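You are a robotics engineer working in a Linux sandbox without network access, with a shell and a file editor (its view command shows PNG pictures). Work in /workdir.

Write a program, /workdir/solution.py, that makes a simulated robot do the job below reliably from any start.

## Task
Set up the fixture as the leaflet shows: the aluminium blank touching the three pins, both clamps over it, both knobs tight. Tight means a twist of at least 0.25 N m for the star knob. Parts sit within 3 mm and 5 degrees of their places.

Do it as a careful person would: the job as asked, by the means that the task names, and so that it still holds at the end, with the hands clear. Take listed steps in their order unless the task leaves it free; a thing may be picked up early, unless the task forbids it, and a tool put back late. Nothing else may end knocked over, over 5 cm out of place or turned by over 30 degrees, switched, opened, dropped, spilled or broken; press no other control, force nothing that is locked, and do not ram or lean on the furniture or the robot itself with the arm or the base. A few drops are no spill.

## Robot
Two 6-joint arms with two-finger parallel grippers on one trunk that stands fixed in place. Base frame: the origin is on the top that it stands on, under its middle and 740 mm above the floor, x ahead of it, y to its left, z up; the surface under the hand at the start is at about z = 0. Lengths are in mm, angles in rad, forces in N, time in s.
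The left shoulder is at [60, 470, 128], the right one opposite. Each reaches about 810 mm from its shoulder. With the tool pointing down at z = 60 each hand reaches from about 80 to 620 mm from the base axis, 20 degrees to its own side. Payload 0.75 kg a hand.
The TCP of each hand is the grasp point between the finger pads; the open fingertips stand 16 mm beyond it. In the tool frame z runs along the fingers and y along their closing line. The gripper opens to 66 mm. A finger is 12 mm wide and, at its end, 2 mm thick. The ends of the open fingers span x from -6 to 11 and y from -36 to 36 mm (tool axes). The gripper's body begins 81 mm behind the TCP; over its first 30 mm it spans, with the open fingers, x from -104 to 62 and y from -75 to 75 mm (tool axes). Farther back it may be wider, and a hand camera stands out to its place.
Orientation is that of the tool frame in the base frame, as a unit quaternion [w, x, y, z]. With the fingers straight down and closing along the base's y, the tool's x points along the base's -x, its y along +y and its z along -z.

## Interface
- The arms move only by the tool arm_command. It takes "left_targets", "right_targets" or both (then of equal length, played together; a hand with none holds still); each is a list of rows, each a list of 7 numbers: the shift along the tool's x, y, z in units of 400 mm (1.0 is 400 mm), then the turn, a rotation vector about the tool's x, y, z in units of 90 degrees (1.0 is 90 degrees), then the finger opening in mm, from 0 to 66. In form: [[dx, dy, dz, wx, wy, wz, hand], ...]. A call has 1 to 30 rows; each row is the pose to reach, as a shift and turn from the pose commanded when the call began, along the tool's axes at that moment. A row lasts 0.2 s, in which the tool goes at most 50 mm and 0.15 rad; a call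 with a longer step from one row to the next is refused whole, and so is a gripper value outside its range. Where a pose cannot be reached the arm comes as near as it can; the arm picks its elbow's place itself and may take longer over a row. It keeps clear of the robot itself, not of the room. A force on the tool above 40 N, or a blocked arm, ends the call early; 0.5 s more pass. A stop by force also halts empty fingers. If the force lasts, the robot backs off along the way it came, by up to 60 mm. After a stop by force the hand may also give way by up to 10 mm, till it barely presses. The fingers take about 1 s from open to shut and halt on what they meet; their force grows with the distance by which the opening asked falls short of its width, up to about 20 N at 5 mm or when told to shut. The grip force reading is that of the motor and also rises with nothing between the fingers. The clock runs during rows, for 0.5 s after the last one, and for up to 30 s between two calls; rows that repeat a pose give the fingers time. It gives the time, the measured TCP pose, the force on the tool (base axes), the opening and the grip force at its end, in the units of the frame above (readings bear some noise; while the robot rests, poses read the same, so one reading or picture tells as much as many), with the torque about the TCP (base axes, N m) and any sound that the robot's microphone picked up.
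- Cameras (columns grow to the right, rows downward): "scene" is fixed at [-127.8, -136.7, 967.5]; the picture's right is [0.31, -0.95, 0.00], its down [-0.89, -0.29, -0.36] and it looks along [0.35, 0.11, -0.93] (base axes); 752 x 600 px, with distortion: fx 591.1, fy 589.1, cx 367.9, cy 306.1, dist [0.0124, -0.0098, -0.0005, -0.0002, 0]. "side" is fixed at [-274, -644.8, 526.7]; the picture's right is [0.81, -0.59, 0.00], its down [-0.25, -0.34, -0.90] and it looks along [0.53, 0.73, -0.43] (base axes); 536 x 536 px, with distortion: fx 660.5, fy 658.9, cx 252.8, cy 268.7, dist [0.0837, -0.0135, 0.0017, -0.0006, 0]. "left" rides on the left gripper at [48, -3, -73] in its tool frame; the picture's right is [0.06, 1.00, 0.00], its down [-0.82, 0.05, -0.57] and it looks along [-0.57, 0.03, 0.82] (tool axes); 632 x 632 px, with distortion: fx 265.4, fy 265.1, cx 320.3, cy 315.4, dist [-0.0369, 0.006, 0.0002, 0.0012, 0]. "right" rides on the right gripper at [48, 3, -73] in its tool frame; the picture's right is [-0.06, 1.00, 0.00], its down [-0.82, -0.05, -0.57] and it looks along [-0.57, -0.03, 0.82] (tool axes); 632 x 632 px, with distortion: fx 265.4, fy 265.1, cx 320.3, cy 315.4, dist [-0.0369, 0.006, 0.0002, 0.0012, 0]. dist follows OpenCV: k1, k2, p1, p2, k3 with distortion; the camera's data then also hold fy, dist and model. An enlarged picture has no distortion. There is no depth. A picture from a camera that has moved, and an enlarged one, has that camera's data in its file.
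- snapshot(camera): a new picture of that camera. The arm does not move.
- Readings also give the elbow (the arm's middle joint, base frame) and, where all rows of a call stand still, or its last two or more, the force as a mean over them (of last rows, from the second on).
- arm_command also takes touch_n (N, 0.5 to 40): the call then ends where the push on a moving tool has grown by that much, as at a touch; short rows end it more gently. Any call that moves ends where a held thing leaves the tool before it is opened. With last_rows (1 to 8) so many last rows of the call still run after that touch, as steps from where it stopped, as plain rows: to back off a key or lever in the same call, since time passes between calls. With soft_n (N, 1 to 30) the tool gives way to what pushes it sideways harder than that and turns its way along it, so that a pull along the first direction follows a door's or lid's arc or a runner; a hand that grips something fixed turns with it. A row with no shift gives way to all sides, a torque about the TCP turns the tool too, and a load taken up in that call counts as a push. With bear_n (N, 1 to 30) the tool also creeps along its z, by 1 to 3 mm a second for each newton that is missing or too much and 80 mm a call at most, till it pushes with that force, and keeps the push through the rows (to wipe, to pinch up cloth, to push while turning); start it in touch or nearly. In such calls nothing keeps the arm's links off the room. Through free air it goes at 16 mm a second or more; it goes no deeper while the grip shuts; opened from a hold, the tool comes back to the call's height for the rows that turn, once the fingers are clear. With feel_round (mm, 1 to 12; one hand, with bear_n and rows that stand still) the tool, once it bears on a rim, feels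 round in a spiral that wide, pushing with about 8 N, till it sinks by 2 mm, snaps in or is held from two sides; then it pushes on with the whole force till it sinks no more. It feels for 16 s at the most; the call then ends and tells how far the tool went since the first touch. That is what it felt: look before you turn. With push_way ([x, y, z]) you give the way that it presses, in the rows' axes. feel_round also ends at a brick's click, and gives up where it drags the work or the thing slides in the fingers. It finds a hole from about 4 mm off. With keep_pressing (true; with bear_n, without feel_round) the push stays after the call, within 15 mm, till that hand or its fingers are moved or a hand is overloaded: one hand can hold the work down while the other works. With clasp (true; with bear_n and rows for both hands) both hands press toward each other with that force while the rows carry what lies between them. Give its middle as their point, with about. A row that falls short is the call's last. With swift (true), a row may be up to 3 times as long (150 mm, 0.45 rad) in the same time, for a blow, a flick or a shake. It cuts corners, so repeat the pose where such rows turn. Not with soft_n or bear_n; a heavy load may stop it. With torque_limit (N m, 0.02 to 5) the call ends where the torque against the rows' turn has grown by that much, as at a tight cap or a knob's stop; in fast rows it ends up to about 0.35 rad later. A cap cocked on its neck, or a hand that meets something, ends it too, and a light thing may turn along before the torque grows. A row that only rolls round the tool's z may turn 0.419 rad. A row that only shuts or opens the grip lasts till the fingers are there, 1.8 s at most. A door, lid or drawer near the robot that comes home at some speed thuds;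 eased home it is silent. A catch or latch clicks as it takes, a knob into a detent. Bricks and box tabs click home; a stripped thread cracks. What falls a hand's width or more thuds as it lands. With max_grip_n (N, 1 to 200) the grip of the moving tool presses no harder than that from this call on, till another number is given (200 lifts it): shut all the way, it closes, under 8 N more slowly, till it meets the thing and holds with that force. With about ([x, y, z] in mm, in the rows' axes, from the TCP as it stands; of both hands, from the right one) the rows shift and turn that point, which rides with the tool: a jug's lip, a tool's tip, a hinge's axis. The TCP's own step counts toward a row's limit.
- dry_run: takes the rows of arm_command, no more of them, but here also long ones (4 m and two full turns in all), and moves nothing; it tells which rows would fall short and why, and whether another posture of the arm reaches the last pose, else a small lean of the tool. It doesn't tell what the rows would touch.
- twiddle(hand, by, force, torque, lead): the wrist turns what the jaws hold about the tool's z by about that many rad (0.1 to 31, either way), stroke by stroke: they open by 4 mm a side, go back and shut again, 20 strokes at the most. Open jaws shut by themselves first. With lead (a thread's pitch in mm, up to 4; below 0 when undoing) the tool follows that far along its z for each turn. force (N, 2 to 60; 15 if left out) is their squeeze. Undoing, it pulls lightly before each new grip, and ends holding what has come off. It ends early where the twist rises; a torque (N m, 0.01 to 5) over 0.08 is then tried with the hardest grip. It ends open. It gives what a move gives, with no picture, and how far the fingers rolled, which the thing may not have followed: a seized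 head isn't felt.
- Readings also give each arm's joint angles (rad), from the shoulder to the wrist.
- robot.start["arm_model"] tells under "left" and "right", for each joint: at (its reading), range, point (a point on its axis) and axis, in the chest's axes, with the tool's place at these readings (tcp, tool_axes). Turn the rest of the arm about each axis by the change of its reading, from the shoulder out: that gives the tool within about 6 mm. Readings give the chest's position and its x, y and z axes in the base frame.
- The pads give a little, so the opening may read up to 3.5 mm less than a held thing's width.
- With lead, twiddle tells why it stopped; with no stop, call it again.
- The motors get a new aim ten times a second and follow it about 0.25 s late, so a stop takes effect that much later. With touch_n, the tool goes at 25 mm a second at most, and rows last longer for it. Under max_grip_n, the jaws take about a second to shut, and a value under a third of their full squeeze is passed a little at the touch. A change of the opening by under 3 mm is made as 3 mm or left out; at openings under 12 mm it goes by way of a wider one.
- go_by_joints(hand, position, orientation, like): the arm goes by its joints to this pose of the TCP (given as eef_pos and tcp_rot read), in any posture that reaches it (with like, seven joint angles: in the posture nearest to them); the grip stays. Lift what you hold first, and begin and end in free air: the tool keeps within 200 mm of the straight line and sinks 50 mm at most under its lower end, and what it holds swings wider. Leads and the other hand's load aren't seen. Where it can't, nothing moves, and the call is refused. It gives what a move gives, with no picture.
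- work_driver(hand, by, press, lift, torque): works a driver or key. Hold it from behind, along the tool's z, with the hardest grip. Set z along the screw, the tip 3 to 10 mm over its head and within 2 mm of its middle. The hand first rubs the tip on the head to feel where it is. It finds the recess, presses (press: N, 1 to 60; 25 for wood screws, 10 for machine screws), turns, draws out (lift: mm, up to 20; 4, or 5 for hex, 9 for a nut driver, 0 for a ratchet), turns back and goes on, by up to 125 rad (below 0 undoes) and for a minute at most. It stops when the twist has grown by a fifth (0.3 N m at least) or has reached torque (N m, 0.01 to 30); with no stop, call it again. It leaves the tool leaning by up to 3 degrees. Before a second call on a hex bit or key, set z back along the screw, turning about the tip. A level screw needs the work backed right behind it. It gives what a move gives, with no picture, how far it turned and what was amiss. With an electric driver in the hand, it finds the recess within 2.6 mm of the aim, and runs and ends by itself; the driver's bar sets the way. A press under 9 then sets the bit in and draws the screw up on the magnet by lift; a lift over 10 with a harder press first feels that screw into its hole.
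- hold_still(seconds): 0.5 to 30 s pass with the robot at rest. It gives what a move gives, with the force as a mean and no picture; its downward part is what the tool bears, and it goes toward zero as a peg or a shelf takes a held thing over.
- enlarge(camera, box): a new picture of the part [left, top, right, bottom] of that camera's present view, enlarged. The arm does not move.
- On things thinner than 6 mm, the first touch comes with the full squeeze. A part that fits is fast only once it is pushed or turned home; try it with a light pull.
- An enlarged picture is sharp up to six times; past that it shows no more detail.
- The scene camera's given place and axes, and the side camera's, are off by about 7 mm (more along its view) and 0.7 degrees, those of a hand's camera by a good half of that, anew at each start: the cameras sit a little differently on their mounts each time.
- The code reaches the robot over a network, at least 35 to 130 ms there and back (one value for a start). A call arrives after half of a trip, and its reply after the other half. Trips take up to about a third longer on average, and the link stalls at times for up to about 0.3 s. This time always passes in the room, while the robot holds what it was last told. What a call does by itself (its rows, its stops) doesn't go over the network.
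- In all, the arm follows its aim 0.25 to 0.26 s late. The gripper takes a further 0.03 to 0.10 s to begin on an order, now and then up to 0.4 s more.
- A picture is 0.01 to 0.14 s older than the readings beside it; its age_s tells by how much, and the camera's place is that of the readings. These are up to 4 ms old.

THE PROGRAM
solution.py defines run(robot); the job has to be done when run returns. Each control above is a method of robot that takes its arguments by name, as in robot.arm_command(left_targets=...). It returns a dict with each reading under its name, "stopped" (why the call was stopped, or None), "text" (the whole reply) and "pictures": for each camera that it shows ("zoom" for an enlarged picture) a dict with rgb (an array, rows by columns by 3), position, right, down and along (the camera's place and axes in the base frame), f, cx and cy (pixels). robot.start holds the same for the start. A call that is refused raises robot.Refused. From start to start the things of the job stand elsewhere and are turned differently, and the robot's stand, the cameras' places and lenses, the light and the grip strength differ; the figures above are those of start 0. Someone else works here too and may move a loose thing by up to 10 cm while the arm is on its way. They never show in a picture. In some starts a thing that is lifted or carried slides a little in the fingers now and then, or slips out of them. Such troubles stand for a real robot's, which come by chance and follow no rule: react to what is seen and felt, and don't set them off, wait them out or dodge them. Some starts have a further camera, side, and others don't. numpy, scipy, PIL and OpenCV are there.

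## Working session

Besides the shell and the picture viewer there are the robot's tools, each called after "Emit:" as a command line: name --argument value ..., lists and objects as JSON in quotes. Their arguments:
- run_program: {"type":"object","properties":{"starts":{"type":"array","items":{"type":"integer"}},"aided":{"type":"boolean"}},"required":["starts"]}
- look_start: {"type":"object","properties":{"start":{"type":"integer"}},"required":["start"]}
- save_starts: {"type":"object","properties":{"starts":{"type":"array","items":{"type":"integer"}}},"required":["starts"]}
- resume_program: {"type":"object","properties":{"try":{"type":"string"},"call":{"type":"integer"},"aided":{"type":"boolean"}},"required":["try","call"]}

Start 0 reads:
time_s: 0.0
left_eef_pos: [314.6, 162.1, 284.1]
left_tcp_rot: [-0.006, 0.002, 1.0, 0.008]
left_force: [0.4, -0.2, 0.2]
left_moment: [-0.04, 0.04, -0.01]
left_grip_width: 65.9
left_grasp_force: 0.0
left_joint angles: [0.88, 0.182, 0.0, 1.15, 0.0, 1.831, 0.876]
left_elbow: [131.9, 383.0, 412.1]
right_eef_pos: [318.5, -152.2, 270.8]
right_tcp_rot: [-0.006, -0.004, 1.0, -0.007]
right_force: [0.0, -0.1, -0.1]
right_moment: [-0.03, 0.02, -0.04]
right_grip_width: 65.9
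right_grasp_force: 0.1
right_joint angles: [0.887, 0.204, 0.0, 1.162, 0.002, 1.794, 0.878]
right_elbow: [134.9, -377.1, 409.9]
chest position: [0.0, 0.0, 128.0]
chest axes: [[1.0, 0.0004, 0.0], [-0.0004, 1.0, 0.0], [0.0, 0.0, 1.0]]
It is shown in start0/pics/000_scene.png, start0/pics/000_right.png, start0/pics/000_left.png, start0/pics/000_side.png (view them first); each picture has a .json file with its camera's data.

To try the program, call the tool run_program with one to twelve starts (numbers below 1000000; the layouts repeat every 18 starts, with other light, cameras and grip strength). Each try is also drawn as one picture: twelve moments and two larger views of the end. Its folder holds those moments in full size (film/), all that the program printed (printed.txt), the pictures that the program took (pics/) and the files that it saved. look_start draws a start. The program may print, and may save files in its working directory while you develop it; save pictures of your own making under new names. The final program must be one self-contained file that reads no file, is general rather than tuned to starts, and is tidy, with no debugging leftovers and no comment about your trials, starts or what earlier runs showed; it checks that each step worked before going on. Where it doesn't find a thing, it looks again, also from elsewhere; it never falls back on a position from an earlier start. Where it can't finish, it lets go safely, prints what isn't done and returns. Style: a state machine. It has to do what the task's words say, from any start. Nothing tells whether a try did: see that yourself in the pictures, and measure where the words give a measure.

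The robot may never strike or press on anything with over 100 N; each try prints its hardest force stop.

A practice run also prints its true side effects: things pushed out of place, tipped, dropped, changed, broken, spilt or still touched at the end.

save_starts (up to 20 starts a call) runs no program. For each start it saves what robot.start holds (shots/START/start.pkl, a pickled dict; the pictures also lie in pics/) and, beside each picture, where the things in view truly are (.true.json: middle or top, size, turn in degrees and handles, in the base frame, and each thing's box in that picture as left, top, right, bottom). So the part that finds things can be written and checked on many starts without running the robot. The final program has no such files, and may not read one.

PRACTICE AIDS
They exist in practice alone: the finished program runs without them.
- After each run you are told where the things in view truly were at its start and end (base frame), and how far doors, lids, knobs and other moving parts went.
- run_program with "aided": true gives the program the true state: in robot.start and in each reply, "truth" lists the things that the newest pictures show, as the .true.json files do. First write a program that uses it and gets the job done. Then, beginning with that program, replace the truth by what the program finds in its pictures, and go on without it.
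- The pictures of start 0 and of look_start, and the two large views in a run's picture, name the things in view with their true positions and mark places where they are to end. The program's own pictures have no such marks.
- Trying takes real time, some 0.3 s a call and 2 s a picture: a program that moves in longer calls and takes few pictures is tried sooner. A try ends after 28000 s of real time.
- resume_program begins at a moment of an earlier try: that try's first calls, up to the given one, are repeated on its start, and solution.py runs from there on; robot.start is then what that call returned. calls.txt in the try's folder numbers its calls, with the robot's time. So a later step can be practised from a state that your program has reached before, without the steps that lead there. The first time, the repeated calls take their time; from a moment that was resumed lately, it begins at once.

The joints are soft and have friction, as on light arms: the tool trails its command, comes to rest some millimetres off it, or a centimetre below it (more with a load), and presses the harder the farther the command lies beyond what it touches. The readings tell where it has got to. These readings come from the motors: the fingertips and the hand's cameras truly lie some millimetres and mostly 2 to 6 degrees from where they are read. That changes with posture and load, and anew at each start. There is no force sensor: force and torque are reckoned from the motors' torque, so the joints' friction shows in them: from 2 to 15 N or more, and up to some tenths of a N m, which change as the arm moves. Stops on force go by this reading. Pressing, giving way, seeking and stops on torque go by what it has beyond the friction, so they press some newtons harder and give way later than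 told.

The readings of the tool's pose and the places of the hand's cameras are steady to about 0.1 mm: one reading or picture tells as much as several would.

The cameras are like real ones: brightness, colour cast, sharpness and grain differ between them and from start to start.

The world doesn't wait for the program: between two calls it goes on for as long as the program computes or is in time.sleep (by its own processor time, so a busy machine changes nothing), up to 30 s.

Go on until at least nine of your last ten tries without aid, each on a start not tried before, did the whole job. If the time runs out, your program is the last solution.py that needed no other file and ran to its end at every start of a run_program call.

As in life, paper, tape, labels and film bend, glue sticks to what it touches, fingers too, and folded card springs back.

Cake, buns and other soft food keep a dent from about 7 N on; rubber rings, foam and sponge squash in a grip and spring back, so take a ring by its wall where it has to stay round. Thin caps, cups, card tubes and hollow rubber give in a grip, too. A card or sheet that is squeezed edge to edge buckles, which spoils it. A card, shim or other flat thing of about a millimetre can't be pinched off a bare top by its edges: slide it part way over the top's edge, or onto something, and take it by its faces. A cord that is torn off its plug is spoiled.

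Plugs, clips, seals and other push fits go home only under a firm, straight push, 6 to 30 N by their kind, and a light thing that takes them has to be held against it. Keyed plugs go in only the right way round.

```bash
cd /workdir; ls -laR . | head -60; cat start0/pics/*.json; nproc; free -g; python3 -c "import numpy, scipy, cv2, PIL; print(numpy.__version__, scipy.__version__, cv2.__version__, PIL.__version__)"; python3 --version
```

```text
.:
total 16
drwxr-xr-x  4 agent agent 4096 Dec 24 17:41 .
drwxr-xr-x 22 root  root  4096 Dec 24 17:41 ..
drwxr-xr-x  2 agent agent 4096 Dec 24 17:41 pics
drwxr-xr-x  3 agent agent 4096 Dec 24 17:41 start0

./pics:
total 8
drwxr-xr-x 2 agent agent 4096 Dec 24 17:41 .
drwxr-xr-x 4 agent agent 4096 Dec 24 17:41 ..

./start0:
total 12
drwxr-xr-x 3 agent agent 4096 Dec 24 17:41 .
drwxr-xr-x 4 agent agent 4096 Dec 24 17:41 ..
drwxr-xr-x 2 agent agent 4096 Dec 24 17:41 pics

./start0/pics:
total 1948
drwxr-xr-x 2 agent agent   4096 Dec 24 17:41 .
drwxr-xr-x 3 agent agent   4096 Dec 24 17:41 ..
-rw-r--r-- 1 agent agent    271 Jan  1  1970 000_left.json
-rw-r--r-- 1 agent agent 463969 Jan  1  1970 000_left.png
-rw-r--r-- 1 agent agent    275 Jan  1  1970 000_right.json
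-rw-r--r-- 1 agent agent 436446 Jan  1  1970 000_right.png
-rw-r--r-- 1 agent agent    276 Jan  1  1970 000_scene.json
-rw-r--r-- 1 agent agent 595388 Jan  1  1970 000_scene.png
-rw-r--r-- 1 agent agent    275 Jan  1  1970 000_side.json
-rw-r--r-- 1 agent agent 466640 Jan  1  1970 000_side.png
{"position": [268.8, 159.0, 357.2], "right": [-0.0578, 0.9982, 0.016], "down": [0.8236, 0.0386, 0.5659], "along": [0.5642, 0.0458, -0.8243], "f": 265.4, "cx": 320.3, "cy": 315.4, "fy": 265.1, "dist": [-0.0369, 0.006, 0.0002, 0.0012, 0], "model": "radial", "age_s": 0.121}{"position": [272.2, -148.3, 344.8], "right": [0.0498, 0.9987, -0.0145], "down": [0.8239, -0.0329, 0.5659], "along": [0.5647, -0.0401, -0.8244], "f": 265.4, "cx": 320.3, "cy": 315.4, "fy": 265.1, "dist": [-0.0369, 0.006, 0.0002, 0.0012, 0], "model": "radial", "age_s": 0.136}{"position": [-127.8, -136.7, 967.5], "right": [0.3103, -0.9506, 0.0], "down": [-0.8855, -0.289, -0.3638], "along": [0.3458, 0.1129, -0.9315], "f": 591.1, "cx": 367.9, "cy": 306.1, "fy": 589.1, "dist": [0.0124, -0.0098, -0.0005, -0.0002, 0], "model": "radial", "age_s": 0.138}{"position": [-274.0, -644.8, 526.7], "right": [0.8101, -0.5863, 0.0], "down": [-0.2496, -0.3448, -0.9049], "along": [0.5306, 0.733, -0.4257], "f": 660.5, "cx": 252.8, "cy": 268.7, "fy": 658.9, "dist": [0.0837, -0.0135, 0.0017, -0.0006, 0], "model": "radial", "age_s": 0.123}2
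               total        used        free      shared  buff/cache   available
Mem:               3           0           3           0           0           3
Swap:              0           0           0
2.3.5 1.16.1 4.12.0 12.3.0
Python 3.13.15
```

View /workdir/start0/pics/000_scene.png

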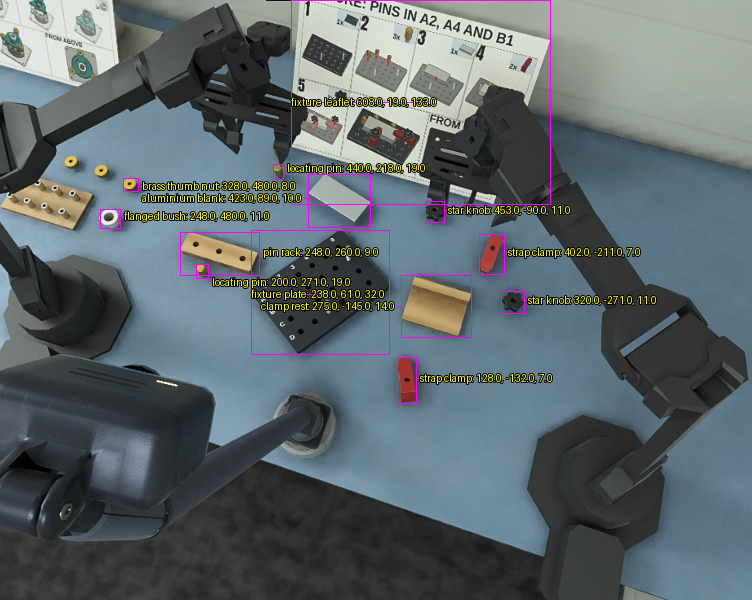

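View /workdir/start0/pics/000_right.png

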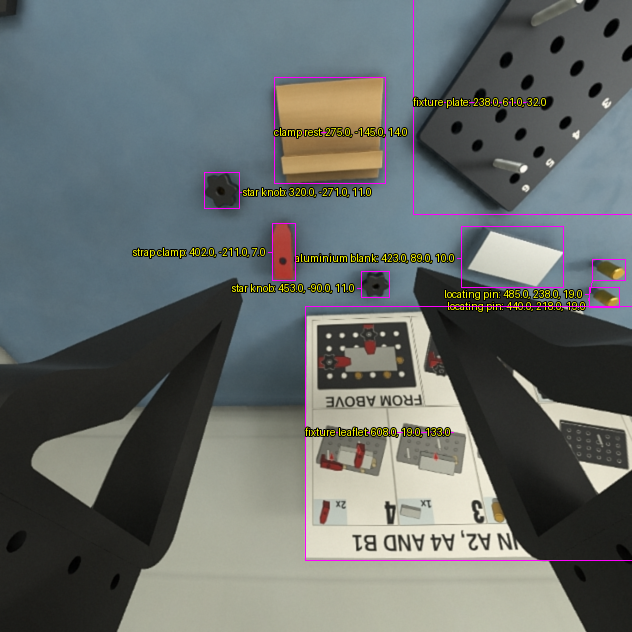

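View /workdir/start0/pics/000_left.png

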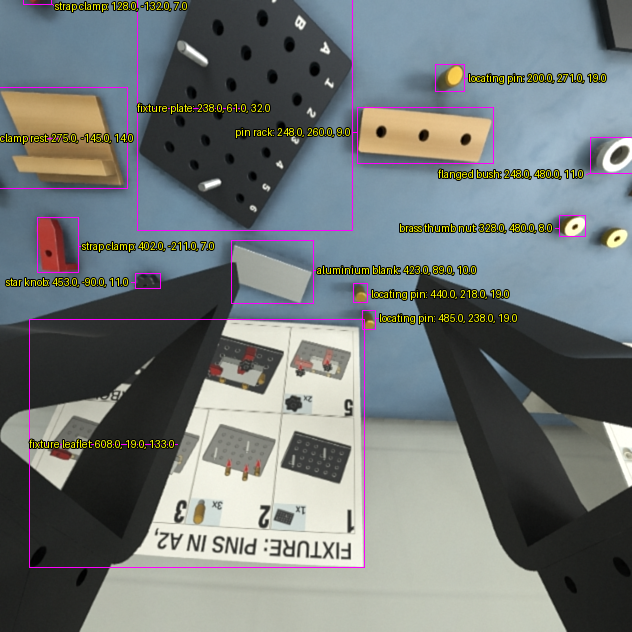

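View /workdir/start0/pics/000_side.png

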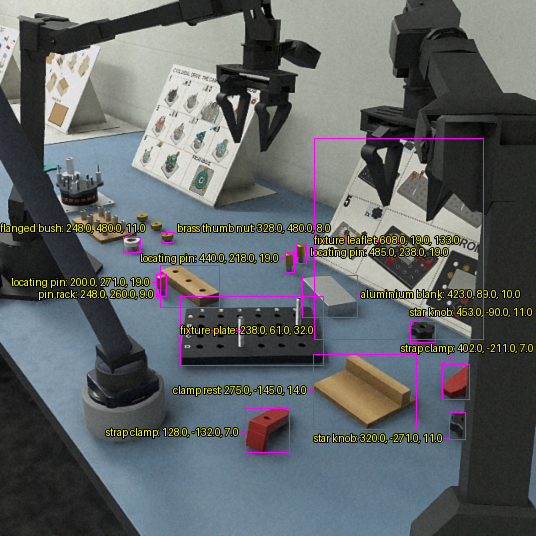

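Emit:
save_starts --starts '[0,1,2,3,4,5,6,7,8,9,10,11,12,13,14,15,16,17]'

```text
shots/0: start.pkl, pics/000_scene.true.json, pics/000_right.true.json, pics/000_left.true.json, pics/000_side.true.json
shots/1: start.pkl, pics/000_scene.true.json, pics/000_right.true.json, pics/000_left.true.json, pics/000_side.true.json
shots/2: start.pkl, pics/000_scene.true.json, pics/000_right.true.json, pics/000_left.true.json, pics/000_side.true.json
shots/3: start.pkl, pics/000_scene.true.json, pics/000_right.true.json, pics/000_left.true.json, pics/000_side.true.json
shots/4: start.pkl, pics/000_scene.true.json, pics/000_right.true.json, pics/000_left.true.json, pics/000_side.true.json
shots/5: start.pkl, pics/000_scene.true.json, pics/000_right.true.json, pics/000_left.true.json, pics/000_side.true.json
shots/6: start.pkl, pics/000_scene.true.json, pics/000_right.true.json, pics/000_left.true.json, pics/000_side.true.json
shots/7: start.pkl, pics/000_scene.true.json, pics/000_right.true.json, pics/000_left.true.json, pics/000_side.true.json
shots/8: start.pkl, pics/000_scene.true.json, pics/000_right.true.json, pics/000_left.true.json, pics/000_side.true.json
shots/9: start.pkl, pics/000_scene.true.json, pics/000_right.true.json, pics/000_left.true.json, pics/000_side.true.json
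shots/10: start.pkl, pics/000_scene.true.json, pics/000_right.true.json, pics/000_left.true.json, pics/000_side.true.json
shots/11: start.pkl, pics/000_scene.true.json, pics/000_right.true.json, pics/000_left.true.json, pics/000_side.true.json
shots/12: start.pkl, pics/000_scene.true.json, pics/000_right.true.json, pics/000_left.true.json, pics/000_side.true.json
shots/13: start.pkl, pics/000_scene.true.json, pics/000_right.true.json, pics/000_left.true.json, pics/000_side.true.json
shots/14: start.pkl, pics/000_scene.true.json, pics/000_right.true.json, pics/000_left.true.json, pics/000_side.true.json
shots/15: start.pkl, pics/000_scene.true.json, pics/000_right.true.json, pics/000_left.true.json, pics/000_side.true.json
shots/16: start.pkl, pics/000_scene.true.json, pics/000_right.true.json, pics/000_left.true.json, pics/000_side.true.json
shots/17: start.pkl, pics/000_scene.true.json, pics/000_right.true.json, pics/000_left.true.json, pics/000_side.true.json
```

Emit:
look_start --start 1

```text
time_s: 0.0
left_eef_pos: [274.0, 225.1, 327.6]
left_tcp_rot: [-0.006, 0.001, 1.0, 0.007]
left_force: [0.0, 0.0, 0.0]
left_moment: [0.0, -0.01, -0.02]
left_grip_width: 65.9
left_grasp_force: 0.0
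left_joint angles: [0.852, -0.047, 0.0, 1.292, 0.0, 1.918, 0.85]
left_elbow: [90.0, 436.0, 431.0]
right_eef_pos: [287.2, 10.9, 209.8]
right_tcp_rot: [-0.005, -0.004, 1.0, -0.01]
right_force: [0.2, 1.9, 0.3]
right_moment: [-0.09, 0.01, 0.0]
right_grip_width: 65.9
right_grasp_force: 0.1
right_joint angles: [1.129, 0.866, 0.0, 0.25, 0.002, 2.049, 1.121]
right_elbow: [174.1, -229.0, 277.1]
chest position: [-0.0, -0.2, 128.1]
chest axes: [[1.0, 0.0, 0.0], [0.0, 1.0, 0.0], [0.0, 0.0, 1.0]]
pictures: runs/002_start1/pics/000_scene.png, runs/002_start1/pics/000_right.png, runs/002_start1/pics/000_left.png, runs/002_start1/pics/000_side.png
```

```bash
cd /workdir; ls shots/0 shots/0/pics; cat shots/0/pics/000_scene.true.json; echo; python3 -c "
import pickle, pprint
d=pickle.load(open('shots/0/start.pkl','rb'))
for k,v in d.items():
    if k!='pictures': print(k, ':', v)
for k,v in d['pictures'].items():
    print(k, {a:(b.shape if a=='rgb' else b) for a,b in v.items()})
"
```

```text
shots/0:
pics
start.pkl

shots/0/pics:
000_left.json
000_left.png
000_left.true.json
000_right.json
000_right.png
000_right.true.json
000_scene.json
000_scene.png
000_scene.true.json
000_side.json
000_side.png
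000_side.true.json
{"time_s": 0.0, "things": [{"name": "fixture plate", "centre": [238.0, 61.0, 32.0], "size": [204.0, 146.0, 64.0], "yaw": -34.0, "tilt": 0, "foot_top_z": [0.0, 64.0], "box": [251, 230, 389, 354]}, {"name": "locating pin", "centre": [200.0, 271.0, 19.0], "size": [16.0, 16.0, 37.0], "yaw": 104.0, "tilt": 0, "foot_top_z": [0.0, 37.0], "box": [196, 264, 208, 278]}, {"name": "locating pin", "centre": [485.0, 238.0, 19.0], "size": [16.0, 16.0, 37.0], "yaw": 165.0, "tilt": 0, "foot_top_z": [0.0, 37.0]}, {"name": "locating pin", "centre": [440.0, 218.0, 19.0], "size": [16.0, 16.0, 37.0], "yaw": 159.0, "tilt": 0, "foot_top_z": [0.0, 37.0], "box": [273, 164, 283, 179]}, {"name": "aluminium blank", "centre": [423.0, 89.0, 10.0], "size": [108.0, 52.0, 20.0], "yaw": -107.0, "tilt": 0, "foot_top_z": [0.0, 20.0], "box": [308, 174, 370, 227]}, {"name": "strap clamp", "centre": [402.0, -211.0, 7.0], "size": [24.0, 70.0, 32.0], "yaw": 86.0, "tilt": 18, "foot_top_z": [-19.0, 34.0], "box": [479, 234, 504, 274]}, {"name": "strap clamp", "centre": [128.0, -132.0, 7.0], "size": [24.0, 70.0, 32.0], "yaw": -67.0, "tilt": 18, "foot_top_z": [-19.0, 34.0], "box": [397, 357, 416, 403]}, {"name": "star knob", "centre": [453.0, -90.0, 11.0], "size": [38.0, 34.0, 22.0], "yaw": -30.0, "tilt": 0, "foot_top_z": [0.0, 22.0], "box": [425, 201, 444, 222]}, {"name": "star knob", "centre": [320.0, -271.0, 11.0], "size": [38.0, 34.0, 22.0], "yaw": 33.0, "tilt": 0, "foot_top_z": [0.0, 22.0], "box": [501, 291, 524, 313]}, {"name": "clamp rest", "centre": [275.0, -145.0, 14.0], "size": [104.0, 88.0, 28.0], "yaw": -90.0, "tilt": 0, "foot_top_z": [0.0, 28.0], "box": [401, 275, 471, 337]}, {"name": "pin rack", "centre": [248.0, 260.0, 9.0], "size": [136.0, 40.0, 18.0], "yaw": -90.0, "tilt": 0, "foot_top_z":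 [0.0, 18.0], "box": [180, 232, 259, 275]}, {"name": "fixture leaflet", "centre": [608.0, 19.0, 133.0], "size": [420.0, 193.0, 265.0], "yaw": -90.0, "tilt": 0, "foot_top_z": [0.0, 265.0], "box": [291, 0, 550, 204]}, {"name": "brass thumb nut", "centre": [328.0, 480.0, 8.0], "size": [24.0, 24.0, 15.0], "yaw": -90.0, "tilt": 0, "foot_top_z": [0.0, 15.0], "box": [123, 178, 138, 191]}, {"name": "flanged bush", "centre": [248.0, 480.0, 11.0], "size": [33.0, 33.0, 21.0], "yaw": -90.0, "tilt": 0, "foot_top_z": [0.0, 21.0], "box": [100, 209, 120, 228]}]}
stopped : None
text : time_s: 0.0
left_eef_pos: [314.6, 162.1, 284.1]
left_tcp_rot: [-0.006, 0.002, 1.0, 0.008]
left_force: [0.4, -0.2, 0.2]
left_moment: [-0.04, 0.04, -0.01]
left_grip_width: 65.9
left_grasp_force: 0.0
left_joint angles: [0.88, 0.182, 0.0, 1.15, 0.0, 1.831, 0.876]
left_elbow: [131.9, 383.0, 412.1]
right_eef_pos: [318.5, -152.2, 270.8]
right_tcp_rot: [-0.006, -0.004, 1.0, -0.007]
right_force: [0.0, -0.1, -0.1]
right_moment: [-0.03, 0.02, -0.04]
right_grip_width: 65.9
right_grasp_force: 0.1
right_joint angles: [0.887, 0.204, 0.0, 1.162, 0.002, 1.794, 0.878]
right_elbow: [134.9, -377.1, 409.9]
chest position: [0.0, 0.0, 128.0]
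chest axes: [[1.0, 0.0004, 0.0], [-0.0004, 1.0, 0.0], [0.0, 0.0, 1.0]]
time_s : 0.0
left_eef_pos : [314.6, 162.1, 284.1]
left_tcp_rot : [-0.006, 0.002, 1.0, 0.008]
left_force : [0.4, -0.2, 0.2]
left_moment : [-0.04, 0.04, -0.01]
left_grip_width : 65.9
left_grasp_force : 0.0
left_joint angles : [0.88, 0.182, 0.0, 1.15, 0.0, 1.831, 0.876]
left_elbow : [131.9, 383.0, 412.1]
right_eef_pos : [318.5, -152.2, 270.8]
right_tcp_rot : [-0.006, -0.004, 1.0, -0.007]
right_force : [0.0, -0.1, -0.1]
right_moment : [-0.03, 0.02, -0.04]
right_grip_width : 65.9
right_grasp_force : 0.1
right_joint angles : [0.887, 0.204, 0.0, 1.162, 0.002, 1.794, 0.878]
right_elbow : [134.9, -377.1, 409.9]
chest position : [0.0, 0.0, 128.0]
chest axes : [[1.0, 0.0004, 0.0], [-0.0004, 1.0, 0.0], [0.0, 0.0, 1.0]]
arm_model : {'left': {'at': [0.88034, 0.18099, 0.0, 1.14965, 0.0, 1.83172, 0.87616], 'range': [[-3.05433, 3.05433], [-1.81514, 1.22173], [0.0, 0.0], [0.03491, 3.10669], [-3.05433, 3.05433], [-1.8326, 2.19911], [-3.05433, 3.05433]], 'point': [[60.0, 470.0, -48.0], [60.0, 470.0, 0.0], [60.0, 470.0, 0.0], [131.7, 383.2, 284.4], [255.4, 233.5, 332.0], [317.3, 158.6, 355.8], [315.9, 160.3, 251.1]], 'axis': [[0.0, 0.0, -1.0], [0.7709, 0.6369, 0.0], [0.0, 0.0, 0.0], [0.7709, 0.6369, 0.0], [-0.6186, 0.7488, -0.2378], [0.7709, 0.6369, 0.0], [0.0132, -0.016, 0.9998]], 'slides': [False, False, False, False, False, False, False], 'tcp': [314.7, 161.8, 156.1], 'tool_axes': [[-0.9999, 0.0032, 0.0125], [0.0034, 0.9999, 0.016], [-0.0124, 0.016, -0.9998]]}, 'right': {'at': [0.88715, 0.20473, 0.0, 1.16169, 0.00175, 1.79367, 0.87842], 'range': [[-3.05433, 3.05433], [-1.81514, 1.22173], [0.0, 0.0], [0.03491, 3.10669], [-3.05433, 3.05433], [-1.8326, 2.19911], [-3.05433, 3.05433]], 'point': [[60.0, -470.0, -48.0], [60.0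, -470.0, 0.0], [60.0, -470.0, 0.0], [135.4, -377.5, 281.7], [259.1, -225.7, 322.3], [320.9, -149.8, 342.5], [319.5, -151.2, 237.8]], 'axis': [[0.0, 0.0, 1.0], [-0.7752, 0.6317, 0.0], [0.0, 0.0, 0.0], [-0.7752, 0.6317, 0.0], [0.6185, 0.7591, 0.2029], [-0.7755, 0.6314, 0.0018], [-0.013, -0.0132, -0.9998]], 'slides': [False, False, False, False, False, False, False], 'tcp': [318.4, -152.4, 142.8], 'tool_axes': [[-0.9999, -0.0081, 0.0123], [-0.0083, 0.9999, -0.0131], [-0.0122, -0.0132, -0.9998]]}}
scene {'position': array([-127.8, -136.7,  967.5]), 'right': array([ 0.3103, -0.9506,  0.    ]), 'down': array([-0.8855, -0.289 , -0.3638]), 'along': array([ 0.3458,  0.1129, -0.9315]), 'f': 591.1, 'cx': 367.9, 'cy': 306.1, 'fy': 589.1, 'dist': array([ 0.0124, -0.0098, -0.0005, -0.0002,  0.    ]), 'model': 'radial', 'age_s': 0.138, 'rgb': (600, 752, 3)}
right {'position': array([ 272.2, -148.3,  344.8]), 'right': array([ 0.0498,  0.9987, -0.0145]), 'down': array([ 0.8239, -0.0329,  0.5659]), 'along': array([ 0.5647, -0.0401, -0.8244]), 'f': 265.4, 'cx': 320.3, 'cy': 315.4, 'fy': 265.1, 'dist': array([-0.0369,  0.006 ,  0.0002,  0.0012,  0.    ]), 'model': 'radial', 'age_s': 0.136, 'rgb': (632, 632, 3)}
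left {'position': array([268.8, 159. , 357.2]), 'right': array([-0.0578,  0.9982,  0.016 ]), 'down': array([0.8236, 0.0386, 0.5659]), 'along': array([ 0.5642,  0.0458, -0.8243]), 'f': 265.4, 'cx': 320.3, 'cy': 315.4, 'fy': 265.1, 'dist': array([-0.0369,  0.006 ,  0.0002,  0.0012,  0.    ]), 'model': 'radial', 'age_s': 0.121, 'rgb': (632, 632, 3)}
side {'position': array([-274. , -644.8,  526.7]), 'right': array([ 0.8101, -0.5863,  0.    ]), 'down': array([-0.2496, -0.3448, -0.9049]), 'along': array([ 0.5306,  0.733 , -0.4257]), 'f': 660.5, 'cx': 252.8, 'cy': 268.7, 'fy': 658.9, 'dist': array([ 0.0837, -0.0135,  0.0017, -0.0006,  0.    ]), 'model': 'radial', 'age_s': 0.123, 'rgb': (536, 536, 3)}
```

View /workdir/runs/002_start1/pics/000_scene.png

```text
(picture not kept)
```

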